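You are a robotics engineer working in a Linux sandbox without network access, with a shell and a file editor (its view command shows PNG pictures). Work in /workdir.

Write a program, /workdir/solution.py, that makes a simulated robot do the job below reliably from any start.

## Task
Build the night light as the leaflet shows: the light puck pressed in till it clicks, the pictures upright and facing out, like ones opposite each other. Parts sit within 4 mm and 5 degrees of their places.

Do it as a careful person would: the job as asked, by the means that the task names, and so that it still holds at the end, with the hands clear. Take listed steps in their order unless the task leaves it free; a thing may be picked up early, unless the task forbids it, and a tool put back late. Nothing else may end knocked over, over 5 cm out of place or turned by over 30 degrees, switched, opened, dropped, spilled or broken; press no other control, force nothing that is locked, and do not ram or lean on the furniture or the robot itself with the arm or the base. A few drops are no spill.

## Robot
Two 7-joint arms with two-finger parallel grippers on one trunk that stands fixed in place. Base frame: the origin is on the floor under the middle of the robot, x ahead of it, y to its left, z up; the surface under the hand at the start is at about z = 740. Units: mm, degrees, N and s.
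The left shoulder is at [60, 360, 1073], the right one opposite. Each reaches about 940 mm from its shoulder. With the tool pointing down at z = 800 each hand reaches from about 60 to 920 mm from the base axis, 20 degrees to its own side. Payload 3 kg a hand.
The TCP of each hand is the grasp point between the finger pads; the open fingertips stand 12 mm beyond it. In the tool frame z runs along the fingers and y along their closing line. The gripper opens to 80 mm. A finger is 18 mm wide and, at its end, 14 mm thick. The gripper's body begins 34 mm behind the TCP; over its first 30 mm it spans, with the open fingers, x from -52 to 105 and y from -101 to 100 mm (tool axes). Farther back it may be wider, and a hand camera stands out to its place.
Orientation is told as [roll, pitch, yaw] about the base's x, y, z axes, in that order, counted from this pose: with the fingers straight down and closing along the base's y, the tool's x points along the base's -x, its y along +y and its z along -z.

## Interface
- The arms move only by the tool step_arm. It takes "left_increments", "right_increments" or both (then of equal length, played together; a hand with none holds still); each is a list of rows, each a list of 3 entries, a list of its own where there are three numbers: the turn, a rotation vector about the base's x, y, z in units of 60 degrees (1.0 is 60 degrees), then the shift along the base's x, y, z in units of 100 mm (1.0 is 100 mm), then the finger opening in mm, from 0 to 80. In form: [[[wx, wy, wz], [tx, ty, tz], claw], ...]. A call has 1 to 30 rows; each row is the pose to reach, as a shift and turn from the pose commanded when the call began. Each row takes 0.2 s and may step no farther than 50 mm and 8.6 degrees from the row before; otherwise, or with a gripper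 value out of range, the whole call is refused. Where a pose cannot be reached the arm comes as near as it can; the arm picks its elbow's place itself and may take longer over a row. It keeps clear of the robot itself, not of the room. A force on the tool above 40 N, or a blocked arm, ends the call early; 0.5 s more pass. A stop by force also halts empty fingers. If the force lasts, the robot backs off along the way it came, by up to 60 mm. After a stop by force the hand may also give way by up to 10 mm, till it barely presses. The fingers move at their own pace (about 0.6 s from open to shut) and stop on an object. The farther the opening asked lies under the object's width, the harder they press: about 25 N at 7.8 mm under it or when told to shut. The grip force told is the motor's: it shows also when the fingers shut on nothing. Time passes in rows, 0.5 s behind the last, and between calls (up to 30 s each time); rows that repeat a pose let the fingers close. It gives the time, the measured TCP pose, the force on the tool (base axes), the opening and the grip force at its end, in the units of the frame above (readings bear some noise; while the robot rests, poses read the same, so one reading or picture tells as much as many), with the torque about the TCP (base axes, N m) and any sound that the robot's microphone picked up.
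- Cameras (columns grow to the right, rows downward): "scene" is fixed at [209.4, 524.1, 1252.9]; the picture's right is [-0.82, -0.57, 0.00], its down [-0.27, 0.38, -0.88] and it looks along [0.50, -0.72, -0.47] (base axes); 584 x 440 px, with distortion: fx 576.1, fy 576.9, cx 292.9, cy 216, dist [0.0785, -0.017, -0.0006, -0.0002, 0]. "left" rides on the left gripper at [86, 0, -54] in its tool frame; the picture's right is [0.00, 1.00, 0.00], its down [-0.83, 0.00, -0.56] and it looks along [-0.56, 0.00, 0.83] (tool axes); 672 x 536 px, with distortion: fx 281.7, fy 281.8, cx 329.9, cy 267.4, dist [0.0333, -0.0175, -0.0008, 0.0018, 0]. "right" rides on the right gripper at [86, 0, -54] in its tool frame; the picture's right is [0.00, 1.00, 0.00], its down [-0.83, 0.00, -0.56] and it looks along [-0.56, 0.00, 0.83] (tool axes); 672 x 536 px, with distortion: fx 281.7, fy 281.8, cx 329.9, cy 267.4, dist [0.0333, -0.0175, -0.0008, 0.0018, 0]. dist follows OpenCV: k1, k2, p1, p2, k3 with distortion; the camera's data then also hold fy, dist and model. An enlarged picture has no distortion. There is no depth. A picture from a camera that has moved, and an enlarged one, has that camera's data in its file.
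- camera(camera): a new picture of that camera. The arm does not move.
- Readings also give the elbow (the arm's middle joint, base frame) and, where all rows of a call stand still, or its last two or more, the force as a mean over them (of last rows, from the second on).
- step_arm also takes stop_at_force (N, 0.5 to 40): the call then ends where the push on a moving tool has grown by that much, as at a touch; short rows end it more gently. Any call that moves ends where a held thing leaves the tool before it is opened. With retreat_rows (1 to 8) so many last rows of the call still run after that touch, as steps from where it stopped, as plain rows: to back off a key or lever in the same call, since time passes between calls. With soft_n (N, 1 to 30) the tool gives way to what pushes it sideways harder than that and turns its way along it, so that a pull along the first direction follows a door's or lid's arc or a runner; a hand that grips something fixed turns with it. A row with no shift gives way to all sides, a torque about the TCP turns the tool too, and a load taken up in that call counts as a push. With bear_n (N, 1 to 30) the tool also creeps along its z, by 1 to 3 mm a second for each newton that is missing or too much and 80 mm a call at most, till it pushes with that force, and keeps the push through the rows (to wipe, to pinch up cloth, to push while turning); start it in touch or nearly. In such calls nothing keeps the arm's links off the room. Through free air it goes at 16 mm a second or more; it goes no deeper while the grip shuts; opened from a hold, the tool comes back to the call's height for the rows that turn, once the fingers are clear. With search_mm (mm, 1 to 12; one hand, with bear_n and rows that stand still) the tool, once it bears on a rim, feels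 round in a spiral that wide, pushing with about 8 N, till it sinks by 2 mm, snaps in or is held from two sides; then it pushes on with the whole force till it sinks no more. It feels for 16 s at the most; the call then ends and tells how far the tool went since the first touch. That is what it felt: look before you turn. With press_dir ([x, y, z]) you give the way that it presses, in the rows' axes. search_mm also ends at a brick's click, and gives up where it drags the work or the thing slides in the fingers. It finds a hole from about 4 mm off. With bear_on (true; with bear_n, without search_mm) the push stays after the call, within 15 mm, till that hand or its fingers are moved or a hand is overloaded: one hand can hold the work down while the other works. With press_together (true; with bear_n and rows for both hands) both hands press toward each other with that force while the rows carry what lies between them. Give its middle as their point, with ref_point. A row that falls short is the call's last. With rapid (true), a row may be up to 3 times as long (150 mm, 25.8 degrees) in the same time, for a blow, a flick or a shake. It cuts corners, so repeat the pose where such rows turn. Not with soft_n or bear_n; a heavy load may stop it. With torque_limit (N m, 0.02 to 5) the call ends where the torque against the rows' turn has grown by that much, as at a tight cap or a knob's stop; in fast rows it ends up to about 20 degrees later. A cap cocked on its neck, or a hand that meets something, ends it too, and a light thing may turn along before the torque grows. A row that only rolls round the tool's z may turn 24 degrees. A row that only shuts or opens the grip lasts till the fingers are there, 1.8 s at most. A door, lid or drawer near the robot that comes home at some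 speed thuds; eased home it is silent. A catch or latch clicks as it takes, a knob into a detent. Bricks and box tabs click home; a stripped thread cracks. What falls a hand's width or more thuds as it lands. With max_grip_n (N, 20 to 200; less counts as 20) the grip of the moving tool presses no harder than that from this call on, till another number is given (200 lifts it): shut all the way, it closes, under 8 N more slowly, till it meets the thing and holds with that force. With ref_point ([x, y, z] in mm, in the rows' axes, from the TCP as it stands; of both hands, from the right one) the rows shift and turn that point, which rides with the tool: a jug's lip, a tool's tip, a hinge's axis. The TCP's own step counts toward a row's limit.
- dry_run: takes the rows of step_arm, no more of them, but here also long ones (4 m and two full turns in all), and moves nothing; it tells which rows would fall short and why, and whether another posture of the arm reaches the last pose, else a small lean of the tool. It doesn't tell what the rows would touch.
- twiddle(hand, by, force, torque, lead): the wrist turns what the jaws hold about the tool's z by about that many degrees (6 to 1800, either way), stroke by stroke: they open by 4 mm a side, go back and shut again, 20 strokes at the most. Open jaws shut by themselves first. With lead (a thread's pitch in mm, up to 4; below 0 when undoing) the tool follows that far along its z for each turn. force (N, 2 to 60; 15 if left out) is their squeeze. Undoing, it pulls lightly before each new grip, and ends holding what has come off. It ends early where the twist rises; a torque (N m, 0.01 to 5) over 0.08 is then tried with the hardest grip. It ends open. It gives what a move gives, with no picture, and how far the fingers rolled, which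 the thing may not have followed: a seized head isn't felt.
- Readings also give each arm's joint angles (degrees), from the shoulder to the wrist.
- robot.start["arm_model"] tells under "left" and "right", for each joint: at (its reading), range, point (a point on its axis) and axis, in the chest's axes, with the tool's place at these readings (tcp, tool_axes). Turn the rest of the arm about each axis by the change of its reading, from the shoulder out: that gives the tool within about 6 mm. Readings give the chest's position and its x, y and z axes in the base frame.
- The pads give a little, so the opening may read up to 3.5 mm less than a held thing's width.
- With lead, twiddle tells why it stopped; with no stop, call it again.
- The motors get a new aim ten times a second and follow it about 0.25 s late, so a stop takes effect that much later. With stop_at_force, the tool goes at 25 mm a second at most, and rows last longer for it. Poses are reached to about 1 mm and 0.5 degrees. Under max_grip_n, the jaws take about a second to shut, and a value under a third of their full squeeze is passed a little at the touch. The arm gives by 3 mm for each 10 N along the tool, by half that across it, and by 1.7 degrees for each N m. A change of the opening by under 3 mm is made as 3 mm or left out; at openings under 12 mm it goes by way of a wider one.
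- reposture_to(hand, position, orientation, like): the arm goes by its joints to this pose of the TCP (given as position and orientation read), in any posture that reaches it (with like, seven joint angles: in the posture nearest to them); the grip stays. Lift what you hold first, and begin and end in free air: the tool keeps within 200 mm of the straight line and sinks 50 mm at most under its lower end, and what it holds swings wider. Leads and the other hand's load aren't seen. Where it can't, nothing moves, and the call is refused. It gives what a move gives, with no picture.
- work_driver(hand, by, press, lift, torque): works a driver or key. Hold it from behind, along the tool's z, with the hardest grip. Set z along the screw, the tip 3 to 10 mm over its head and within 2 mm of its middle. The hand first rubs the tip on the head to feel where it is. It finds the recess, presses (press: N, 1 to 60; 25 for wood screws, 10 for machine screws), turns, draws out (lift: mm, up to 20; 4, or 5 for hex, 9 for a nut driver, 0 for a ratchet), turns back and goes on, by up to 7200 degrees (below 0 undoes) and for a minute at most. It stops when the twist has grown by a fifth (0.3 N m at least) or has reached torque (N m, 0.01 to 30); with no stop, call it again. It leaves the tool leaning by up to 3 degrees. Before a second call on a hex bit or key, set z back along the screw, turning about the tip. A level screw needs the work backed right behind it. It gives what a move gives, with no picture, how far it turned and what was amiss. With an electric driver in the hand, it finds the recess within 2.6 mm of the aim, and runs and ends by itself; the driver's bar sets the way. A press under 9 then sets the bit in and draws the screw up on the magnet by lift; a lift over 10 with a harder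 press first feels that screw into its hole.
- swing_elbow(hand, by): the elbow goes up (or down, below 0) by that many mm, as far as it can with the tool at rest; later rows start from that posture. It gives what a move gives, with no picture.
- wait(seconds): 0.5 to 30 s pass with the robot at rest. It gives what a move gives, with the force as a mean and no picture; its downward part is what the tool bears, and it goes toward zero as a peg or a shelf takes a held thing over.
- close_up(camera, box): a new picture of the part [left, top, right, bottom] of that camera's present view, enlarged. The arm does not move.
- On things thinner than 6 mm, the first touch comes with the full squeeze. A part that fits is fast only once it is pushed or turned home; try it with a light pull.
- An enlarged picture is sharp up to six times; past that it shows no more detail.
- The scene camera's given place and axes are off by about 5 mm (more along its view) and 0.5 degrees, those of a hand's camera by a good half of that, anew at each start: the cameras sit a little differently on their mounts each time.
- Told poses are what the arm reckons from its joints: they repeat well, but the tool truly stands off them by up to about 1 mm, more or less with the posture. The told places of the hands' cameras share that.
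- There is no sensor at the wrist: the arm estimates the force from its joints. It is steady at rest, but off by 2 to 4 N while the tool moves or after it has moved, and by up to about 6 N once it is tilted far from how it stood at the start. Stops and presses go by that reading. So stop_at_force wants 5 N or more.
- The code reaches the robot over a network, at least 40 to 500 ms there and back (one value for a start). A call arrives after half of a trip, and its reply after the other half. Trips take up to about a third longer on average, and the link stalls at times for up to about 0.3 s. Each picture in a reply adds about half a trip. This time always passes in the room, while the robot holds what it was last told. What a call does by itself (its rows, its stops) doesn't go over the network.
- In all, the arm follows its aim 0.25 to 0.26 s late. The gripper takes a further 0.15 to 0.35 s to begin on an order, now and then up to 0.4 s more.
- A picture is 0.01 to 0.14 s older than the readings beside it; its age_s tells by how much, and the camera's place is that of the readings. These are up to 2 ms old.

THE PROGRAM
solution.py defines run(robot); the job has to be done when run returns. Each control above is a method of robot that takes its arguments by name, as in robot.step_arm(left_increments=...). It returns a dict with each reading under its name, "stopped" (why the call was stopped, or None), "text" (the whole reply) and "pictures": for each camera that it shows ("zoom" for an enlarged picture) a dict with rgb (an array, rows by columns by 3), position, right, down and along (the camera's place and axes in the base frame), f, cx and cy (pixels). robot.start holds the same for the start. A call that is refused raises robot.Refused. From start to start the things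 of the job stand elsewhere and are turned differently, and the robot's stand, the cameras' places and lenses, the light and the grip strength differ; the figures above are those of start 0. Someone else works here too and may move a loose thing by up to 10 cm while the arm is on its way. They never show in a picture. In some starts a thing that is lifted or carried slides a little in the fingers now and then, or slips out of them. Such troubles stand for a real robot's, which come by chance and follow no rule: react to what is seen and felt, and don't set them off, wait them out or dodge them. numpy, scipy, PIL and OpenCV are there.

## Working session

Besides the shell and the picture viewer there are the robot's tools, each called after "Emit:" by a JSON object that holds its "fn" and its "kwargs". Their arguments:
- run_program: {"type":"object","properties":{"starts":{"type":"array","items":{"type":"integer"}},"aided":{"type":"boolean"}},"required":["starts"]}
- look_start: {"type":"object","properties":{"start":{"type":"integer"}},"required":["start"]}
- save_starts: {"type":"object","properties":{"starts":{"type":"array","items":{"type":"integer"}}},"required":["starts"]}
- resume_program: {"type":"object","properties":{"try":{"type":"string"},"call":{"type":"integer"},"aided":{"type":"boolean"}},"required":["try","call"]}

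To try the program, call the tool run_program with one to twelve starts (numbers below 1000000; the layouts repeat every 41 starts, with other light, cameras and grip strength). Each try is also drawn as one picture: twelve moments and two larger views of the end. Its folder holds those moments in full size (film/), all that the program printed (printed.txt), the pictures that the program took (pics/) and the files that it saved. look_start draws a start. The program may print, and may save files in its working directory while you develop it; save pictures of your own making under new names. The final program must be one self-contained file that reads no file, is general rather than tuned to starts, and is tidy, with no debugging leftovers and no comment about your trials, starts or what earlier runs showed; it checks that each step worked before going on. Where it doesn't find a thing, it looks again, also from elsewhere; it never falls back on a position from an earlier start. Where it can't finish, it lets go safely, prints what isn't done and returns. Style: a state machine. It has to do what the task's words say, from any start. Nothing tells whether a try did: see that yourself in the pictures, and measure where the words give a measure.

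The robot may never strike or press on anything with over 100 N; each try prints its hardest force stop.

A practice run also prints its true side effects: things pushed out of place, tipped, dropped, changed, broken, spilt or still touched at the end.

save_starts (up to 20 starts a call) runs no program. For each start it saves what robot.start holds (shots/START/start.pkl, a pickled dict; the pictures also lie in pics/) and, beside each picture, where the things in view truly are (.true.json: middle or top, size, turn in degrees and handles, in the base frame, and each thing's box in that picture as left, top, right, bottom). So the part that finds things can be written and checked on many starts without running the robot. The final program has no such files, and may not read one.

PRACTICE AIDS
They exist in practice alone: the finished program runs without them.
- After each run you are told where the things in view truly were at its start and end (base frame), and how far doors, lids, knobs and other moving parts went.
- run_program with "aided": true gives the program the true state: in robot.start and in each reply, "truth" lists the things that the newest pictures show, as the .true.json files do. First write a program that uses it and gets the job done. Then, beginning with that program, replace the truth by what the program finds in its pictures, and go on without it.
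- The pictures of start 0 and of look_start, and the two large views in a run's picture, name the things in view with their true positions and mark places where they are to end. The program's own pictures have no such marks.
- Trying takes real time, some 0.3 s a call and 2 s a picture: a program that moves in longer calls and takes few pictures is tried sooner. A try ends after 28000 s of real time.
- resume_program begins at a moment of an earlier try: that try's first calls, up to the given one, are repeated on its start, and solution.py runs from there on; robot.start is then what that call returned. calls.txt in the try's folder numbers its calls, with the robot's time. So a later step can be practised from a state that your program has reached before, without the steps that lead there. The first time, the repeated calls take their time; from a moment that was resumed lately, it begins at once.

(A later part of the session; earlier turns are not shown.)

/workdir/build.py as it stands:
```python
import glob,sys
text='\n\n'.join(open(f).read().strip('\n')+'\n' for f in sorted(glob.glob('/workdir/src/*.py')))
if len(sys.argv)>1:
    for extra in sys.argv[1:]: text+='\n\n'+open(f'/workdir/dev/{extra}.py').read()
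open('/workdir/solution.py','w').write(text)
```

```bash
cd /workdir && cp -r src src_v2 && cp solution.py dev/solution_v2.py && cat dev/drops.py && cat dev/rec.py && cat dev/trace.py && ls runs | tail -20
```

```text
# ---- development only: drops parts and photographs them ----
import random as _rnd
_NAME={'puck':'light puck','diffuser':'yellow diffuser','post':'lamp post','panel':'panel','roof':'lamp roof'}
_DATA=[]
def _drop_carry(self):
    part,hand=self.part,self.hand; rng=self.rng
    if part.kind is POST_KIND and rng.random()<0.25 or part.kind in (PUCK_KIND,DIFFUSER_KIND) and rng.random()<0.25: return _carry(self)
    start=hand.tool; goal=self.base.frame@part.seat@inverse(self.hold); top=self.cruise_height(hand,start); u=rng.random()
    if u<0.55: at=shifted(start,(rng.uniform(-3,3),rng.uniform(-3,3),rng.uniform(15,top-start[2,3]))); hand.rise_to(at[2,3]); hand.move(at)
    else:
        hand.rise_to(top); f=rng.uniform(0.1,1); at=shifted(hand.tool,(*(f*(goal-start)[:2,3]),0)); hand.move(at)
    before=[x['centre'] for x in _CTX['truth']]; where=hand.tool@self.hold
    hand.open(part.kind.width+5); hand.send([hand.tool]*5); hand.rise_to(TABLE_Z+230); hand.open(80)
    n0=_CTX['n']; part.frame=None; tr=[]; wide=[]
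    for spots in self.SURVEY_SPOTS[:2]:
        for h in (hand,self.other(hand)):
            x,y,pitch=spots[h is self.right]; self.travel(h,tool_pose((x,y,1070),0,pitch))
        for h in self.hands.values(): self.look(h); wide.append(_CTX['n']); tr+=_CTX['truth']
    known=[place(p.frame,p.shape.corners.mean(axis=0)) for p in self.parts if p.frame is not None and p.kind is part.kind]+[d['true']['centre'] for d in _DATA if d['name']==part.name and d['true']]
    c=[x for x in tr if _NAME[part.name] in x['name'] and all(np.linalg.norm(np.array(x['centre'])-k)>(22 if part.kind is POST_KIND else 12) for k in known)]
    true=c[0] if c else None; close=[]
    if true:
        self.park(self.other(hand)); P=np.array(true['centre'])
        for yaw in (70,-20,-110,-180):
            t=hand.aimed(P,280,yaw*hand.sign,0); t=lifted(t,max(0,915-t[2,3]))
            if hand.reaches(t,2):
                self.travel(hand,t); self.look(hand,P+box(65,65,45)); close.append(_CTX['n'])
    _DATA.append(dict(name=part.name,index=self.parts.index(part),where=where,true=true,wide=wide,close=close,base=self.base.frame,trays=[t.frame for t in self.trays],frames=[p.frame for p in self.parts],colour=part.colour))
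    _pk.dump(_DATA,open('drops.pkl','wb'))
    print('drop',part.name,np.round(where[:3,3]),'->',true and (true['centre'],true['yaw'],true['tilt']))
    self.gone.append(part); return State.NEXT_PART
def _next(self):
    if not hasattr(self,'gone'): self.gone=[]; self.rng=_rnd.Random(int(self.base.frame[0,3]*100))
    part=next((p for p in self.parts if not p.fitted and p not in self.gone),None)
    if part is None: return State.WITHDRAW
    self.part,self.hand=part,self.hands[part.kind.side]; self.park(self.other(self.hand)); return State.LOCATE
_carry=Job.carry; Job.carry=_drop_carry; Job.next_part=_next
_survey=Job.survey
def _skip(self):
    if not hasattr(self,'gone'): return _survey(self)
    self.hand.load=None; self.back_off(self.hand); self.gone.append(self.part); return State.NEXT_PART
Job.survey=_skip
"""Loads a try's recorded pictures as Views, with the calibration worked out again."""
import sys,pickle,glob,cv2,numpy as np,types
def module():
    text='\n\n'.join(open(f).read() for f in sorted(glob.glob('/workdir/src/*.py')))
    m=types.ModuleType('sol');sys.modules['sol']=m;exec(compile(text,'sol','exec'),m.__dict__);return m
S=module();np.set_printoptions(precision=2,suppress=True,linewidth=200)
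class Rec:
    def __init__(s,run):
        s.start,s.log=pickle.load(open(run+'/log.pkl','rb'));s.Refused=Exception;s.run=run
        files=sorted((f for f in glob.glob(run+'/pics/*.png') if '/000_' not in f),key=lambda f:int(f.split('/')[-1].split('_')[0]))
        s.files={}
        for i,(n,k,r) in enumerate(s.log):
            for p in r['pictures']: s.files[i+1]=files.pop(0)
        for k,p in s.start['pictures'].items(): p['rgb']=cv2.imread(f'{run}/pics/000_{k}.png')[...,::-1].copy()
        s.job=S.Job(s)
        for side,h in s.job.hands.items():
            s.n=next(i+1 for i,(n,k,r) in enumerate(s.log) if n=='camera' and k['camera']==side); s.sync(s.n); h.calibrate()
    def sync(s,n):
        for h in s.job.hands.values():
            r=next((r for _,_,r in s.log[:n][::-1] if h.side+'_position' in r),s.start); h.read(r)
    def camera(s,**kw):
        r=s.log[s.n-1][2]; return {'pictures':{k:dict(p,rgb=cv2.imread(s.files[s.n])[...,::-1].copy()) for k,p in r['pictures'].items()}}
    def view(s,n):
        s.n=n;s.sync(n);h=s.job.hands[s.log[n-1][1]['camera']];pic=list(s.camera()['pictures'].values())[0]
        return S.View(pic,h.tool@h.mount,h.white,[(S.gripper_shape(round(h.opening)),h.tool,0.4)]+[(*x,3.0) for x in s.job.other(h).shapes()])
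    def truth(s,n,name): return [x for x in s.log[n-1][2]['truth'] if name in x['name']]
    def fits(s,state,shape):
        import re;st=''
        for l in open(s.run+'/trace.txt'):
            if l.startswith('=='): st=l[3:]
            m=re.match(r'\s+fit\[(\d+)\] (\w+) at \[(.*?)\] yaw (\S+)',l)
            if m and st.startswith(state) and m.group(2)==shape: yield int(m.group(1)),S.upright(np.array(m.group(3).split(),float),float(m.group(4)))
def draw(view,items):
    im=np.clip(view.rgb*140,0,255).astype(np.uint8)
    for shape,frame,*scr in items:
        e=S.Edges(view,shape,frame,1,scr[0] if scr else ())
        if e.count:
            for p in np.rint(e.pixels).astype(int): im[p[1],p[0]:p[0]+2]=(255,0,0); im[p[1]+1,p[0]:p[0]+2]=(0,255,0)
    return im
def sheet(ims,name,cols=3,scale=1):
    ims=[cv2.resize(i,None,fx=scale,fy=scale,interpolation=cv2.INTER_AREA) for i in ims]
    h=max(i.shape[0] for i in ims);w=max(i.shape[1] for i in ims)
    W=np.zeros((h*((len(ims)+cols-1)//cols),w*cols,3),np.uint8)
    for k,i in enumerate(ims): W[h*(k//cols):h*(k//cols)+i.shape[0],w*(k%cols):w*(k%cols)+i.shape[1]]=i
    cv2.imwrite('/workdir/pics/'+name,W[...,::-1])
# ---- development only ----
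import pickle as _pk, time as _tm, traceback as _tb
np.set_printoptions(precision=2, suppress=True, linewidth=220)
import builtins as _bi
_OUT=[];_SUM=[]
def print(*a):
    line=' '.join(str(x) for x in a); _OUT.append(line)
    if _CTX.get('draw'): _bi.print(line)
    elif not line.startswith((' ','==')) or ('!!' in line and 'snap' not in line): _bi.print(line[:330] if 'Traceback' not in line else line[-600:])
_LOG=[]; _CTX={'n':0,'truth':None,'job':None,'ims':[]}
class _Rec:
    def __init__(s,robot): s._r=robot; s.start=robot.start; s.Refused=robot.Refused
    def __getattr__(s,name):
        def call(**kw):
            r=getattr(s._r,name)(**kw); _CTX['n']+=1
            slim={k:v for k,v in r.items() if k!='pictures'}
            slim['pictures']={k:{a:b for a,b in p.items() if a!='rgb'} for k,p in (r.get('pictures') or {}).items()}
            _LOG.append((name,kw,slim))
            if r.get('truth'): _CTX['truth']=r['truth']
            if name not in('camera','close_up'):
                side='left' if 'left_increments' in kw or kw.get('hand')=='left' else 'right'
                opts={k:v for k,v in kw.items() if 'incr' not in k}
                tag='!!' if (r.get('stopped') and 'as much as was asked' not in r['stopped']) or r.get('heard') else '  '
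                print(f"  {tag}[{_CTX['n']}] {side[0]}",np.array(r.get(side+'_position',0)),np.array(r.get(side+'_orientation',0)),'F',np.array(r.get(side+'_force',0)),'o',r.get(side+'_opening'),r.get(side+'_grasp_force'),opts or '',(r.get('stopped') or '')[:150],r.get('heard') or '', 'q',np.round(r.get(side+'_joint angles',[0])).astype(int))
            return r
        return call
_NAMES={id(v):k for k,v in list(globals().items()) if isinstance(v,Shape)}
_refine=refine
def refine(views,shape,frame,doubt,pivot=np.eye(4),screens=(),**kw):
    f,s=_refine(views,shape,frame,doubt,pivot,screens,**kw)
    f0=_CTX.pop('f0',frame)
    print(f"    fit[{_CTX['n']}] {_NAMES.get(id(shape),'pads')} at {f[:3,3]} yaw {yaw_of(f):.1f} lean {turn_between(upright((0,0,0),yaw_of(f)),f)[:2]} moved {(f-f0)[:3,3]} {turn_between(f0,f)} support {s:.2f}")
    if _CTX.get('draw'):
        for k,v in enumerate(views):
            im=np.clip(v.rgb*130,0,255).astype(np.uint8); e=Edges(v,shape,f,1,screens)
            if e.count:
                for p in np.rint(e.pixels).astype(int): im[p[1],p[0]:p[0]+2]=(255,0,0); im[p[1]+1,p[0]:p[0]+2]=(0,255,0)
            cv2.putText(im,f"{_CTX['n']} {_NAMES.get(id(shape))} {s:.2f}",(4,20),0,.7,(255,255,0),2)
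            cv2.imwrite(f"{_CTX['draw']}/fit{_CTX['n']:03d}_{len(_CTX['ims'])%10}.jpg",im[...,::-1]); _CTX['ims'].append(0)
    return f,s
_search=search
def search(views,shape,frame,*a,**kw):
    _CTX.setdefault('f0',frame); return _search(views,shape,frame,*a,**kw)
def _wrap(name):
    m=getattr(Job,name)
    def w(self,*a):
        _CTX['job']=self
        print(f"== {name} {self.part.name if self.part else ''} [{_CTX['n']}] cpu {_tm.process_time()-_CTX['t0']:.0f}")
        out=m(self,*a)
        if name=='insert' : print('   short',round(self.hand.tool[2,3]-(self.seat@inverse(self.hold))[2,3],1))
        return out
    setattr(Job,name,w)
for _s in State:
    if hasattr(Job,_s.name.lower()): _wrap(_s.name.lower())
_run=run
def run(robot):
    _CTX['t0']=_tm.process_time()
    try: _run(_Rec(robot))
    except Exception: print(_tb.format_exc())
    finally:
        st={k:v for k,v in robot.start.items() if k!='pictures'}; st['pictures']={k:{a:b for a,b in p.items() if a!='rgb'} for k,p in robot.start['pictures'].items()}
        if not _CTX.get('draw'):
            _pk.dump((st,_LOG),open('log.pkl','wb')); open('trace.txt','w').write('\n'.join(_OUT)+'\n')
014_start58
014_start59
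015_start48
015_start51
015_start58
015_start59
015_start60
015_start82
015_start83
015_start84
016_start85
016_start87
016_start89
016_start94
017_start123
017_start124
017_start125
017_start126
017_start127
017_start128
```

View /workdir/runs/017_start127/film.png

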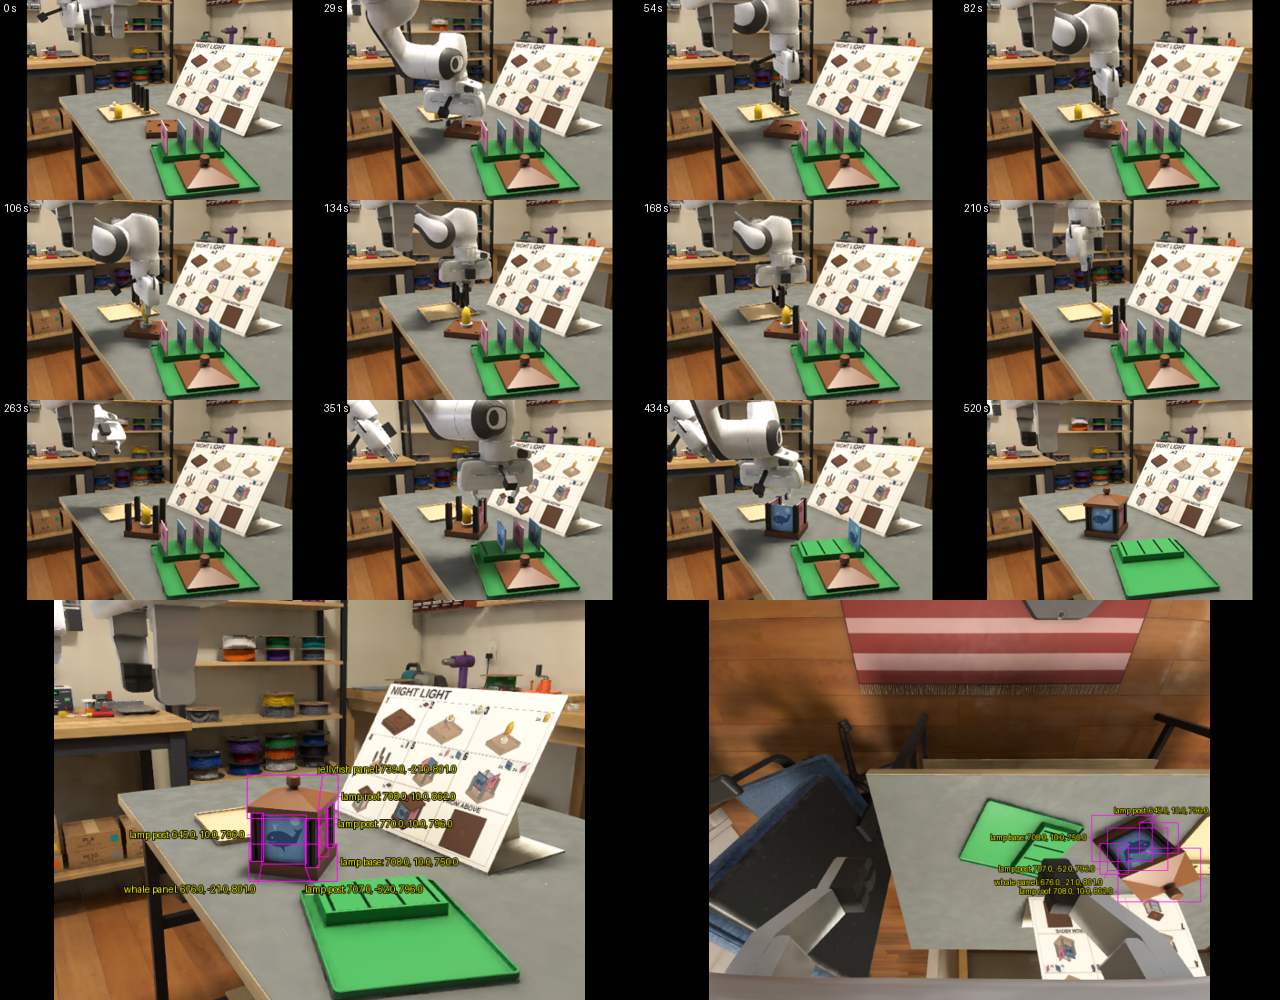

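```bash
cd /workdir && python3 build.py trace && cat dev/judge.py && cat dev/slides.py
```

```text
"""judge.py RUN...: from the recorded truth: odd places of things, and whether the lamp was built."""
import sys,pickle,numpy as np,re,os
for d in sys.argv[1:]:
    if not os.path.exists(d+'/log.pkl'): print('##',d,'no log'); continue
    st,log=pickle.load(open(d+'/log.pkl','rb'))
    home=[x for x in st.get('truth') or []]; said=set(); out=[]; base=None; hands={}; last={}
    for i,(n,k,r) in enumerate(log):
        for s in('left','right'):
            if s+'_position' in r: hands[s]=np.array(r[s+'_position'])
        tr=[x for x in r.get('truth') or [] if 'tilt' in x]
        for x in tr:
            if x['name']=='lamp base': base=x
        for x in tr:
            c=np.array(x['centre'])
            if any(y['name']==x['name'] and np.linalg.norm(c-y['centre'])<3 for y in home): continue
            if i<6 and sum(y['name']==x['name'] for y in home)<{'lamp post':4,'whale panel':2,'jellyfish panel':2}.get(x['name'],1): home.append(x); continue
            if any(np.linalg.norm(t-c)<62 for t in hands.values()) and (x.get('tilt',0)<6): continue
            if x is not base and base and np.linalg.norm(c[:2]-base['centre'][:2])<66 and x.get('tilt',0)<4: continue
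            key=(x['name'],*np.round(c/12),x.get('tilt',0)//6)
            if key not in said:
                said.add(key); out.append(f"[{i+1}] {x['name']} {c.astype(int).tolist()} yaw {x['yaw']:.0f} tilt {x.get('tilt',0)}")
        if tr: last=tr
    heard=[f"{i+1}:{r['heard']}" for i,(n,k,r) in enumerate(log) if r.get('heard')]
    verdict='?'
    if last and base:
        a=np.radians(base['yaw']);R=np.array([[np.cos(a),np.sin(a)],[-np.sin(a),np.cos(a)]]);bad=[];pan=[]
        for x in last:
            p=R@(np.array(x['centre'][:2])-base['centre'][:2]);z=x['foot_top_z'][0];nm=x['name'];dy=(x['yaw']-base['yaw']+45)%90-45
            if 'tray' in nm or x is base: continue
            q,zz,y={'light puck':(p,754,0),'yellow diffuser':(p,772,0),'lamp roof':(p,838,dy),'lamp post':(abs(p)-44,747,dy)}.get(nm,(np.sort(abs(p))-(0,44),760,dy))
            if np.linalg.norm(q)>2.5 or abs(z-zz)>(0.5 if 'puck' in nm else 1.5) or abs(y)>3 or x.get('tilt',0)>2: bad.append((nm,q.round(1).tolist(),z,round(y),x.get('tilt',0)))
            if 'panel' in nm:
                pan.append((nm,p)); o=np.degrees(np.arctan2(x['centre'][1]-base['centre'][1],x['centre'][0]-base['centre'][0]))
                if abs((x['yaw']-o-90+180)%360-180)>10: bad.append((nm,'faces in'))
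        for nm in('whale panel','jellyfish panel'):
            if np.linalg.norm(sum(p for n,p in pan if n==nm))>6: bad.append((nm,'not opposite'))
        verdict=('OK' if not bad else f'BAD {bad}')+f' ({len(last)} seen)'
    states=re.findall(r'^== (\w+)',open(d+'/trace.txt').read(),re.M)
    extra={s:states.count(s) for s in sorted(set(states)) if states.count(s)>({'next_part':12,'make_room':2}.get(s,11 if s in('locate','grasp','carry','align','insert','check') else 1 if s in('survey','press','finish','inspect') else 0))}
    print('##',d[5:],verdict,heard[:6],'calls',len(log),'t',log[-1][2].get('clock'),extra or '')
    for o in out[:7]: print('     ',o)
"""slides.py RUN...: how far held things moved in the fingers (from the truth)."""
import sys,pickle,numpy as np
from scipy.spatial.transform import Rotation as R
for d in sys.argv[1:]:
    st,log=pickle.load(open(d+'/log.pkl','rb')); out=[]
    for s in('left','right'):
        ref=None
        for i,(n,k,r) in enumerate(log):
            if s+'_position' not in r: continue
            if r[s+'_grasp_force']<5: ref=None; continue
            if n!='step_arm' or not r.get('truth') or 'stop_at_force' in k: continue
            p=np.array(r[s+'_position']);rot=R.from_euler('xyz',r[s+'_orientation'],degrees=True)
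            c=[x for x in r['truth'] if 'tray' not in x['name'] and (ref is None or x['name']==ref[0])]
            if not c: continue
            x=min(c,key=lambda x:np.linalg.norm(x['centre']-p-(rot.apply(ref[1]) if ref else np.array([0,0,-20]))))
            o=rot.inv().apply(x['centre']-p)
            if ref and np.linalg.norm(o-ref[1])>2.6: out.append(f"[{i+1}]{x['name'][:9]} {(o-ref[1]).round().astype(int).tolist()} t{x['tilt']}"); ref=None
            if ref is None: ref=(x['name'],o)
    print(d[5:],out[:6])
```

Emit:
{"fn": "run_program", "kwargs": {"starts": [129,130,131,132,133,134,135,136,137,138,139,140], "aided": true}}

```text
start 129: the program ran to its end; ended at 580 s after 391 calls; force stops 0; side effects: none; picture: runs/018_start129/film.png
truly, at the start (base frame, mm): lamp base middle [669.0, 76.0, 750.0], turned -78.0 degrees; yellow diffuser middle [591.0, 240.0, 772.0], turned -90.0 degrees; lamp post middle [686.0, 346.0, 794.0], turned -90.0 degrees; lamp post middle [686.0, 302.0, 794.0], turned -90.0 degrees; lamp post middle [686.0, 258.0, 794.0], turned -90.0 degrees; lamp post middle [686.0, 214.0, 794.0], turned -90.0 degrees; whale panel middle [707.0, -92.0, 785.0], turned -85.0 degrees; jellyfish panel middle [661.0, -96.0, 785.0], turned -85.0 degrees; jellyfish panel middle [570.0, -104.0, 785.0], turned -85.0 degrees; whale panel middle [615.0, -100.0, 785.0], turned -85.0 degrees; lamp roof middle [648.0, -215.0, 768.0], turned -85.0 degrees; light puck middle [574.0, 312.0, 761.0], turned -43.0 degrees; green lamp tray middle [644.0, -164.0, 751.0], turned -85.0 degrees; beige lamp tray middle [631.0, 280.0, 749.0], turned -90.0 degrees; night light leaflet middle [940.0, 121.0, 873.0], turned -80.0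 degrees
truly, at the end (base frame, mm): lamp base middle [661.0, 72.0, 750.0], turned -73.0 degrees; yellow diffuser middle [661.0, 72.0, 800.0], turned -87.0 degrees; lamp post middle [606.0, 101.0, 796.0], turned -72.0 degrees; lamp post middle [632.0, 17.0, 796.0], turned 18.0 degrees; lamp post middle [690.0, 127.0, 796.0], turned 18.0 degrees; lamp post middle [716.0, 43.0, 796.0], turned 18.0 degrees; whale panel middle [648.0, 114.0, 801.0], turned -163.0 degrees; jellyfish panel middle [619.0, 59.0, 801.0], turned -72.0 degrees; jellyfish panel middle [703.0, 85.0, 801.0], turned 108.0 degrees; whale panel middle [674.0, 31.0, 801.0], turned 18.0 degrees; lamp roof middle [662.0, 73.0, 863.0], turned -162.0 degrees; light puck middle [661.0, 72.0, 771.0], turned -40.0 degrees; beige lamp tray middle [631.0, 280.0, 749.0], turned -90.0 degrees
LOCATE: the diffuser is not where it was
LOCATE: the right hand has no way to get at its work
The night light is built.

start 130: the program ran to its end; ended at 546 s after 402 calls; force stops 0; side effects: none; picture: runs/018_start130/film.png
truly, at the start (base frame, mm): lamp base middle [736.0, -30.0, 750.0], turned 47.0 degrees; yellow diffuser middle [698.0, 208.0, 772.0], turned 92.0 degrees; lamp post middle [736.0, 246.0, 794.0], turned -90.0 degrees; lamp post middle [736.0, 202.0, 794.0], turned -90.0 degrees; lamp post middle [736.0, 158.0, 794.0], turned -90.0 degrees; lamp post middle [736.0, 114.0, 794.0], turned -90.0 degrees; whale panel middle [771.0, -260.0, 785.0], turned -114.0 degrees; jellyfish panel middle [729.0, -241.0, 785.0], turned -114.0 degrees; jellyfish panel middle [645.0, -204.0, 785.0], turned -114.0 degrees; whale panel middle [687.0, -223.0, 785.0], turned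 -114.0 degrees; lamp roof middle [661.0, -340.0, 768.0], turned -114.0 degrees; light puck middle [621.0, 237.0, 761.0], turned 69.0 degrees; beige lamp tray middle [681.0, 180.0, 749.0], turned -90.0 degrees; green lamp tray middle [682.0, -292.0, 751.0], turned -114.0 degrees
truly, at the end (base frame, mm): lamp base middle [687.0, -19.0, 750.0], turned 41.0 degrees; yellow diffuser middle [688.0, -19.0, 800.0], turned -105.0 degrees; lamp post middle [691.0, 43.0, 796.0], turned -138.0 degrees; lamp post middle [625.0, -15.0, 796.0], turned -49.0 degrees; lamp post middle [750.0, -23.0, 796.0], turned -49.0 degrees; lamp post middle [683.0, -81.0, 796.0], turned -50.0 degrees; whale panel middle [721.0, 10.0, 801.0], turned 131.0 degrees; jellyfish panel middle [659.0, 14.0, 801.0], turned -139.0 degrees; jellyfish panel middle [717.0, -53.0, 801.0], turned 41.0 degrees; whale panel middle [654.0, -48.0, 801.0], turned -49.0 degrees; lamp roof middle [688.0, -19.0, 862.0], turned -139.0 degrees; light puck middle [687.0, -19.0, 771.0], turned 65.0 degrees; green lamp tray middle [681.0, -292.0, 751.0], turned -113.0 degrees
The night light is built.

start 131: the program ran to its end; ended at 529 s after 402 calls; force stops 0; side effects: none; picture: runs/018_start131/film.png
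truly, at the start (base frame, mm): lamp base middle [758.0, -59.0, 750.0], turned -15.0 degrees; yellow diffuser middle [734.0, 136.0, 772.0], turned -103.0 degrees; lamp post middle [794.0, 248.0, 794.0], turned -89.0 degrees; lamp post middle [795.0, 204.0, 794.0], turned -89.0 degrees; lamp post middle [796.0, 160.0, 794.0], turned -89.0 degrees; lamp post middle [797.0, 116.0, 794.0], turned -89.0 degrees; whale panel middle [807.0, -213.0, 785.0], turned -88.0 degrees; jellyfish panel middle [761.0, -215.0, 785.0], turned -88.0 degrees; jellyfish panel middle [669.0, -218.0, 785.0], turned -88.0 degrees; whale panel middle [715.0, -216.0, 785.0], turned -88.0 degrees; lamp roof middle [743.0, -333.0, 768.0], turned -88.0 degrees; light puck middle [673.0, 200.0, 761.0], turned 84.0 degrees; green lamp tray middle [741.0, -282.0, 751.0], turned -88.0 degrees
truly, at the end (base frame, mm): lamp base middle [688.0, -21.0, 750.0], turned -17.0 degrees; yellow diffuser middle [688.0, -21.0, 800.0], turned -105.0 degrees; lamp post middle [659.0, 34.0, 796.0], turned -105.0 degrees; lamp post middle [633.0, -50.0, 796.0], turned -16.0 degrees; lamp post middle [743.0, 9.0, 796.0], turned -17.0 degrees; lamp post middle [718.0, -76.0, 796.0], turned -17.0 degrees; whale panel middle [702.0, 22.0, 801.0], turned 163.0 degrees; jellyfish panel middle [646.0, -7.0, 801.0], turned -107.0 degrees; jellyfish panel middle [731.0, -33.0, 801.0], turned 73.0 degrees; whale panel middle [676.0, -63.0, 801.0], turned -17.0 degrees; lamp roof middle [689.0, -20.0, 863.0], turned -107.0 degrees; light puck middle [688.0, -21.0, 771.0], turned 83.0 degrees
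  !![358] r [ 741.7 -334.   811.8] [ 0.1  0.2 93.2] F [-1.   0.1 -1.9] o 0.0 23.4  stopped in row 3 (right hand): the held thing left the tool; the commanded pose is now the measured one  q [-12  44  16  94 -17  44 -81]
GRASP: the right hand lost its part
The night light is built.

start 132: the program ran to its end; ended at 608 s after 370 calls; force stops 0; side effects: none; picture: runs/018_start132/film.png
truly, at the start (base frame, mm): lamp base middle [730.0, -82.0, 750.0], turned -144.0 degrees; yellow diffuser middle [707.0, 79.0, 772.0], turned 48.0 degrees; lamp post middle [773.0, 188.0, 794.0], turned -88.0 degrees; lamp post middle [774.0, 144.0, 794.0], turned -88.0 degrees; lamp post middle [775.0, 100.0, 794.0], turned -88.0 degrees; lamp post middle [777.0, 56.0, 794.0], turned -88.0 degrees; whale panel middle [808.0, -265.0, 785.0], turned -76.0 degrees; jellyfish panel middle [763.0, -276.0, 785.0], turned -76.0 degrees; jellyfish panel middle [674.0, -298.0, 785.0], turned -76.0 degrees; whale panel middle [718.0, -287.0, 785.0], turned -76.0 degrees; lamp roof middle [768.0, -396.0, 768.0], turned -76.0 degrees; light puck middle [682.0, 169.0, 761.0], turned -150.0 degrees; beige lamp tray middle [720.0, 121.0, 749.0], turned -88.0 degrees; green lamp tray middle [756.0, -346.0, 751.0], turned -76.0 degrees
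truly, at the end (base frame, mm): lamp base middle [651.0, -77.0, 750.0], turned -139.0 degrees; yellow diffuser middle [652.0, -78.0, 800.0], turned 44.0 degrees; lamp post middle [589.0, -73.0, 796.0], turned -140.0 degrees; lamp post middle [647.0, -139.0, 796.0], turned -49.0 degrees; lamp post middle [656.0, -15.0, 796.0], turned -47.0 degrees; lamp post middle [713.0, -81.0, 796.0], turned -50.0 degrees; whale panel middle [622.0, -44.0, 801.0], turned -139.0 degrees; jellyfish panel middle [618.0, -106.0, 801.0], turned -48.0 degrees; jellyfish panel middle [685.0, -48.0, 801.0], turned 131.0 degrees; whale panel middle [680.0, -110.0, 801.0], turned 41.0 degrees; lamp roof middle [652.0, -77.0, 863.0], turned -139.0 degrees; light puck middle [651.0, -77.0, 771.0], turned -148.0 degrees
The night light is built.

start 133: the program ran to its end; ended at 453 s after 244 calls; force stops 0; side effects: ll panel2 is still touched; picture: runs/018_start133/film.png
truly, at the start (base frame, mm): lamp base middle [841.0, -80.0, 750.0], turned -70.0 degrees; yellow diffuser middle [675.0, 64.0, 772.0], turned 161.0 degrees; lamp post middle [766.0, 198.0, 794.0], turned -94.0 degrees; lamp post middle [763.0, 154.0, 794.0], turned -94.0 degrees; lamp post middle [760.0, 111.0, 794.0], turned -94.0 degrees; lamp post middle [757.0, 67.0, 794.0], turned -94.0 degrees; whale panel middle [803.0, -255.0, 785.0], turned -86.0 degrees; jellyfish panel middle [757.0, -258.0, 785.0], turned -86.0 degrees; jellyfish panel middle [665.0, -264.0, 785.0], turned -86.0 degrees; whale panel middle [711.0, -261.0, 785.0], turned -86.0 degrees; lamp roof middle [742.0, -377.0, 768.0], turned -86.0 degrees; light puck middle [670.0, 179.0, 761.0], turned -94.0 degrees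; beige lamp tray middle [707.0, 137.0, 749.0], turned -94.0 degrees; green lamp tray middle [739.0, -325.0, 751.0], turned -86.0 degrees; night light leaflet middle [1026.0, 19.0, 873.0], turned -90.0 degrees
truly, at the end (base frame, mm): lamp base middle [654.0, -54.0, 750.0], turned -71.0 degrees; yellow diffuser middle [655.0, -53.0, 800.0], turned 150.0 degrees; lamp post middle [599.0, -26.0, 796.0], turned -71.0 degrees; lamp post middle [627.0, -109.0, 796.0], turned 19.0 degrees; lamp post middle [682.0, 2.0, 796.0], turned 19.0 degrees; lamp post middle [711.0, -81.0, 796.0], turned 19.0 degrees; whale panel middle [803.0, -255.0, 785.0], turned -86.0 degrees; jellyfish panel middle [757.0, -258.0, 785.0], turned -86.0 degrees; jellyfish panel middle [410.0, -399.0, 1075.0], turned 180.0 degrees; whale panel middle [711.0, -261.0, 785.0], turned -86.0 degrees; lamp roof middle [742.0, -377.0, 768.0], turned -86.0 degrees; light puck middle [654.0, -54.0, 771.0], turned -106.0 degrees; beige lamp tray middle [707.0, 136.0, 749.0], turned -94.0 degrees
INSERT: the right hand fell short
SURVEY: the right hand fell short
SURVEY: the right hand fell short
SURVEY: the right hand fell short
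SURVEY: the right hand fell short
SURVEY: the right hand fell short
SURVEY: the right hand fell short
SURVEY: the right hand fell short
SURVEY: the right hand fell short
GIVE_UP: the right hand fell short
WITHDRAW: the right hand fell short
Not fitted: panel, panel, panel, panel, roof

start 134: the program ran to its end; ended at 424 s after 272 calls; force stops 0; side effects: ll panel2 is still touched; picture: runs/018_start134/film.png
truly, at the start (base frame, mm): lamp base middle [730.0, -28.0, 750.0], turned -164.0 degrees; yellow diffuser middle [676.0, 155.0, 772.0], turned -24.0 degrees; lamp post middle [786.0, 246.0, 794.0], turned -90.0 degrees; lamp post middle [786.0, 202.0, 794.0], turned -90.0 degrees; lamp post middle [786.0, 158.0, 794.0], turned -90.0 degrees; lamp post middle [786.0, 114.0, 794.0], turned -90.0 degrees; whale panel middle [803.0, -242.0, 785.0], turned -102.0 degrees; jellyfish panel middle [758.0, -232.0, 785.0], turned -102.0 degrees; jellyfish panel middle [668.0, -212.0, 785.0], turned -102.0 degrees; whale panel middle [713.0, -222.0, 785.0], turned -102.0 degrees; lamp roof middle [710.0, -342.0, 768.0], turned -102.0 degrees; light puck middle [691.0, 220.0, 761.0], turned -90.0 degrees; green lamp tray middle [721.0, -291.0, 751.0], turned -102.0 degrees; beige lamp tray middle [731.0, 180.0, 749.0], turned -90.0 degrees
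truly, at the end (base frame, mm): lamp base middle [681.0, -12.0, 750.0], turned -162.0 degrees; yellow diffuser middle [681.0, -13.0, 800.0], turned -37.0 degrees; lamp post middle [626.0, 16.0, 796.0], turned -72.0 degrees; lamp post middle [653.0, -67.0, 796.0], turned 18.0 degrees; lamp post middle [710.0, 43.0, 796.0], turned 18.0 degrees; lamp post middle [737.0, -41.0, 796.0], turned 17.0 degrees; whale panel middle [802.0, -241.0, 785.0], turned -102.0 degrees; jellyfish panel middle [757.0, -232.0, 785.0], turned -102.0 degrees; jellyfish panel middle [410.0, -400.0, 1074.0], turned -180.0 degrees; whale panel middle [712.0, -222.0, 785.0], turned -102.0 degrees; lamp roof middle [710.0, -342.0, 768.0], turned -102.0 degrees; light puck middle [681.0, -12.0, 771.0], turned -95.0 degrees; beige lamp tray middle [732.0, 181.0, 749.0], turned -90.0 degrees
  !![34] l [690.9 220.5 895.2] [  0.    0.  -14.9] F [-1.  -1.9 -0.5] o 0.0 21.7  stopped in row 3 (left hand): the held thing left the tool; the commanded pose is now the measured one  q [ 13  29   0 105   0  46  -2]
CARRY: the left hand lost its part
INSERT: the right hand fell short
SURVEY: the right hand fell short
SURVEY: the right hand fell short
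SURVEY: the right hand fell short
SURVEY: the right hand fell short
SURVEY: the right hand fell short
SURVEY: the right hand fell short
SURVEY: the right hand fell short
SURVEY: the right hand fell short
GIVE_UP: the right hand fell short
WITHDRAW: the right hand fell short
Not fitted: panel, panel, panel, panel, roof

start 135: the program ran to its end; ended at 510 s after 378 calls; force stops 0; side effects: none; picture: runs/018_start135/film.png
truly, at the start (base frame, mm): lamp base middle [680.0, -168.0, 750.0], turned 160.0 degrees; yellow diffuser middle [628.0, 40.0, 772.0], turned -19.0 degrees; lamp post middle [671.0, 146.0, 794.0], turned -83.0 degrees; lamp post middle [676.0, 103.0, 794.0], turned -83.0 degrees; lamp post middle [681.0, 59.0, 794.0], turned -83.0 degrees; lamp post middle [687.0, 15.0, 794.0], turned -83.0 degrees; whale panel middle [703.0, -330.0, 785.0], turned -89.0 degrees; jellyfish panel middle [657.0, -331.0, 785.0], turned -89.0 degrees; jellyfish panel middle [565.0, -332.0, 785.0], turned -89.0 degrees; whale panel middle [611.0, -331.0, 785.0], turned -89.0 degrees; lamp roof middle [636.0, -449.0, 768.0], turned -89.0 degrees; light puck middle [579.0, 109.0, 761.0], turned -83.0 degrees; beige lamp tray middle [624.0, 74.0, 749.0], turned -83.0 degrees; green lamp tray middle [635.0, -397.0, 751.0], turned -89.0 degrees; night light leaflet middle [959.0, -79.0, 873.0], turned -78.0 degrees
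truly, at the end (base frame, mm): lamp base middle [600.0, -130.0, 750.0], turned 161.0 degrees; yellow diffuser middle [601.0, -130.0, 800.0], turned -67.0 degrees; lamp post middle [572.0, -74.0, 796.0], turned -109.0 degrees; lamp post middle [545.0, -157.0, 796.0], turned -17.0 degrees; lamp post middle [656.0, -102.0, 796.0], turned -19.0 degrees; lamp post middle [628.0, -185.0, 796.0], turned -19.0 degrees; whale panel middle [614.0, -87.0, 801.0], turned 161.0 degrees; jellyfish panel middle [558.0, -115.0, 801.0], turned -108.0 degrees; jellyfish panel middle [642.0, -143.0, 801.0], turned 72.0 degrees; whale panel middle [587.0, -171.0, 801.0], turned -18.0 degrees; lamp roof middle [601.0, -129.0, 862.0], turned -108.0 degrees; light puck middle [600.0, -130.0, 771.0], turned -88.0 degrees; green lamp tray middle [637.0, -397.0, 751.0], turned -89.0 degrees
The night light is built.

start 136: the program ran to its end; ended at 550 s after 384 calls; force stops 0; side effects: none; picture: runs/018_start136/film.png
truly, at the start (base frame, mm): lamp base middle [724.0, -115.0, 750.0], turned 171.0 degrees; yellow diffuser middle [573.0, 98.0, 772.0], turned 16.0 degrees; lamp post middle [686.0, 196.0, 794.0], turned -90.0 degrees; lamp post middle [686.0, 152.0, 794.0], turned -90.0 degrees; lamp post middle [686.0, 108.0, 794.0], turned -90.0 degrees; lamp post middle [686.0, 64.0, 794.0], turned -90.0 degrees; whale panel middle [707.0, -306.0, 785.0], turned -106.0 degrees; jellyfish panel middle [663.0, -293.0, 785.0], turned -106.0 degrees; jellyfish panel middle [574.0, -267.0, 785.0], turned -106.0 degrees; whale panel middle [619.0, -280.0, 785.0], turned -106.0 degrees; lamp roof middle [608.0, -400.0, 768.0], turned -106.0 degrees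; light puck middle [641.0, 120.0, 761.0], turned -174.0 degrees; green lamp tray middle [622.0, -350.0, 751.0], turned -106.0 degrees
truly, at the end (base frame, mm): lamp base middle [636.0, -80.0, 750.0], turned -170.0 degrees; yellow diffuser middle [637.0, -80.0, 800.0], turned 10.0 degrees; lamp post middle [585.0, -44.0, 796.0], turned -80.0 degrees; lamp post middle [600.0, -131.0, 796.0], turned 10.0 degrees; lamp post middle [672.0, -29.0, 796.0], turned 10.0 degrees; lamp post middle [687.0, -116.0, 796.0], turned 8.0 degrees; whale panel middle [628.0, -37.0, 801.0], turned -170.0 degrees; jellyfish panel middle [593.0, -88.0, 801.0], turned -80.0 degrees; jellyfish panel middle [680.0, -72.0, 801.0], turned 100.0 degrees; whale panel middle [643.0, -123.0, 801.0], turned 10.0 degrees; lamp roof middle [636.0, -81.0, 863.0], turned -80.0 degrees; light puck middle [636.0, -80.0, 771.0], turned -179.0 degrees; green lamp tray middle [622.0, -349.0, 751.0], turned -108.0 degrees
The night light is built.

start 137: the program ran to its end; ended at 588 s after 369 calls; force stops 0; side effects: none; picture: runs/018_start137/film.png
truly, at the start (base frame, mm): lamp base middle [646.0, -35.0, 750.0], turned 127.0 degrees; yellow diffuser middle [589.0, 177.0, 772.0], turned 172.0 degrees; lamp post middle [679.0, 246.0, 794.0], turned -96.0 degrees; lamp post middle [675.0, 202.0, 794.0], turned -96.0 degrees; lamp post middle [671.0, 158.0, 794.0], turned -96.0 degrees; lamp post middle [666.0, 115.0, 794.0], turned -96.0 degrees; whale panel middle [711.0, -222.0, 785.0], turned -88.0 degrees; jellyfish panel middle [665.0, -224.0, 785.0], turned -88.0 degrees; jellyfish panel middle [573.0, -227.0, 785.0], turned -88.0 degrees; whale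 panel middle [619.0, -225.0, 785.0], turned -88.0 degrees; lamp roof middle [647.0, -342.0, 768.0], turned -88.0 degrees; light puck middle [582.0, 230.0, 761.0], turned -96.0 degrees; green lamp tray middle [645.0, -290.0, 751.0], turned -88.0 degrees; beige lamp tray middle [618.0, 186.0, 749.0], turned -96.0 degrees
truly, at the end (base frame, mm): lamp base middle [647.0, -36.0, 750.0], turned 127.0 degrees; yellow diffuser middle [648.0, -36.0, 800.0], turned 172.0 degrees; lamp post middle [586.0, -28.0, 796.0], turned -144.0 degrees; lamp post middle [639.0, -98.0, 796.0], turned -53.0 degrees; lamp post middle [656.0, 25.0, 796.0], turned -52.0 degrees; lamp post middle [709.0, -45.0, 796.0], turned -53.0 degrees; whale panel middle [621.0, -1.0, 801.0], turned -143.0 degrees; jellyfish panel middle [613.0, -63.0, 801.0], turned -53.0 degrees; jellyfish panel middle [683.0, -10.0, 801.0], turned 128.0 degrees; whale panel middle [674.0, -71.0, 801.0], turned 37.0 degrees; lamp roof middle [647.0, -37.0, 862.0], turned -143.0 degrees; light puck middle [647.0, -36.0, 771.0], turned -88.0 degrees; green lamp tray middle [644.0, -290.0, 751.0], turned -87.0 degrees; beige lamp tray middle [618.0, 186.0, 749.0], turned -96.0 degrees
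The night light is built.

start 138: the program ran to its end; ended at 584 s after 380 calls; force stops 0; side effects: none; picture: runs/018_start138/film.png
truly, at the start (base frame, mm): lamp base middle [726.0, -31.0, 750.0], turned 142.0 degrees; yellow diffuser middle [612.0, 159.0, 772.0], turned -143.0 degrees; lamp post middle [686.0, 246.0, 794.0], turned -90.0 degrees; lamp post middle [686.0, 202.0, 794.0], turned -90.0 degrees; lamp post middle [686.0, 158.0, 794.0], turned -90.0 degrees; lamp post middle [686.0, 114.0, 794.0], turned -90.0 degrees; whale panel middle [702.0, -231.0, 785.0], turned -107.0 degrees; jellyfish panel middle [658.0, -217.0, 785.0], turned -107.0 degrees; jellyfish panel middle [570.0, -190.0, 785.0], turned -107.0 degrees; whale panel middle [614.0, -204.0, 785.0], turned -107.0 degrees; lamp roof middle [602.0, -323.0, 768.0], turned -107.0 degrees; light puck middle [591.0, 220.0, 761.0], turned -90.0 degrees; beige lamp tray middle [631.0, 180.0, 749.0], turned -90.0 degrees; green lamp tray middle [617.0, -273.0, 751.0], turned -107.0 degrees; night light leaflet middle [961.0, 37.0, 873.0], turned -92.0 degrees
truly, at the end (base frame, mm): lamp base middle [687.0, -27.0, 750.0], turned 135.0 degrees; yellow diffuser middle [687.0, -27.0, 800.0], turned -144.0 degrees; lamp post middle [687.0, 36.0, 796.0], turned -135.0 degrees; lamp post middle [625.0, -26.0, 796.0], turned -45.0 degrees; lamp post middle [749.0, -27.0, 796.0], turned -45.0 degrees; lamp post middle [687.0, -89.0, 796.0], turned -45.0 degrees; whale panel middle [718.0, 5.0, 801.0], turned 135.0 degrees; jellyfish panel middle [657.0, 5.0, 801.0], turned -135.0 degrees; jellyfish panel middle [718.0, -57.0, 801.0], turned 45.0 degrees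; whale panel middle [656.0, -57.0, 801.0], turned -45.0 degrees; lamp roof middle [687.0, -26.0, 862.0], turned -135.0 degrees; light puck middle [687.0, -27.0, 771.0], turned -89.0 degrees; green lamp tray middle [616.0, -273.0, 751.0], turned -107.0 degrees; beige lamp tray middle [631.0, 180.0, 749.0], turned -90.0 degrees
The night light is built.

start 139: the program ran to its end; ended at 447 s after 374 calls; force stops 0; side effects: none; picture: runs/018_start139/film.png
truly, at the start (base frame, mm): lamp base middle [683.0, -32.0, 750.0], turned -146.0 degrees; yellow diffuser middle [614.0, 158.0, 772.0], turned -109.0 degrees; lamp post middle [736.0, 246.0, 794.0], turned -90.0 degrees; lamp post middle [736.0, 202.0, 794.0], turned -90.0 degrees; lamp post middle [736.0, 158.0, 794.0], turned -90.0 degrees; lamp post middle [736.0, 114.0, 794.0], turned -90.0 degrees; whale panel middle [759.0, -253.0, 785.0], turned -93.0 degrees; jellyfish panel middle [713.0, -251.0, 785.0], turned -93.0 degrees; jellyfish panel middle [621.0, -247.0, 785.0], turned -93.0 degrees; whale panel middle [667.0, -249.0, 785.0], turned -93.0 degrees; lamp roof middle [685.0, -368.0, 768.0], turned -93.0 degrees; light puck middle [693.0, 109.0, 761.0], turned 171.0 degrees; green lamp tray middle [687.0, -316.0, 751.0], turned -93.0 degrees; beige lamp tray middle [681.0, 180.0, 749.0], turned -90.0 degrees
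truly, at the end (base frame, mm): lamp base middle [684.0, -32.0, 750.0], turned -146.0 degrees; yellow diffuser middle [683.0, -32.0, 800.0], turned -120.0 degrees; lamp post middle [622.0, -20.0, 796.0], turned -145.0 degrees; lamp post middle [672.0, -93.0, 796.0], turned -56.0 degrees; lamp post middle [695.0, 29.0, 796.0], turned -56.0 degrees; lamp post middle [745.0, -43.0, 796.0], turned -56.0 degrees; whale panel middle [659.0, 5.0, 801.0], turned -146.0 degrees; jellyfish panel middle [647.0, -57.0, 801.0], turned -55.0 degrees; jellyfish panel middle [721.0, -7.0, 801.0], turned 124.0 degrees; whale panel middle [709.0, -68.0, 801.0], turned 34.0 degrees; lamp roof middle [684.0, -32.0, 862.0], turned -146.0 degrees; light puck middle [684.0, -32.0, 771.0], turned 147.0 degrees; green lamp tray middle [688.0, -316.0, 751.0], turned -93.0 degrees
The night light is built.

start 140: the program ran to its end; ended at 513 s after 379 calls; force stops 0; side effects: none; picture: runs/018_start140/film.png
truly, at the start (base frame, mm): lamp base middle [628.0, 8.0, 750.0], turned -135.0 degrees; yellow diffuser middle [574.0, 209.0, 772.0], turned 10.0 degrees; lamp post middle [686.0, 296.0, 794.0], turned -90.0 degrees; lamp post middle [686.0, 252.0, 794.0], turned -90.0 degrees; lamp post middle [686.0, 208.0, 794.0], turned -90.0 degrees; lamp post middle [686.0, 164.0, 794.0], turned -90.0 degrees; whale panel middle [704.0, -163.0, 785.0], turned -78.0 degrees; jellyfish panel middle [659.0, -172.0, 785.0], turned -78.0 degrees; jellyfish panel middle [569.0, -191.0, 785.0], turned -78.0 degrees; whale panel middle [614.0, -182.0, 785.0], turned -78.0 degrees; lamp roof middle [661.0, -293.0, 768.0], turned -78.0 degrees; light puck middle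 [591.0, 270.0, 761.0], turned -90.0 degrees; beige lamp tray middle [631.0, 230.0, 749.0], turned -90.0 degrees; green lamp tray middle [650.0, -242.0, 751.0], turned -78.0 degrees
truly, at the end (base frame, mm): lamp base middle [630.0, 7.0, 750.0], turned -135.0 degrees; yellow diffuser middle [630.0, 7.0, 800.0], turned 10.0 degrees; lamp post middle [630.0, 69.0, 796.0], turned -133.0 degrees; lamp post middle [568.0, 7.0, 796.0], turned -45.0 degrees; lamp post middle [693.0, 7.0, 796.0], turned -45.0 degrees; lamp post middle [630.0, -56.0, 796.0], turned -46.0 degrees; whale panel middle [662.0, 38.0, 801.0], turned 135.0 degrees; jellyfish panel middle [599.0, 38.0, 801.0], turned -135.0 degrees; jellyfish panel middle [661.0, -25.0, 801.0], turned 46.0 degrees; whale panel middle [599.0, -25.0, 801.0], turned -45.0 degrees; lamp roof middle [630.0, 7.0, 863.0], turned -135.0 degrees; light puck middle [630.0, 7.0, 771.0], turned -91.0 degrees; beige lamp tray middle [631.0, 230.0, 749.0], turned -90.0 degrees; green lamp tray middle [645.0, -243.0, 751.0], turned -79.0 degrees
GRASP: the panel is not between the fingers
The night light is built.
```

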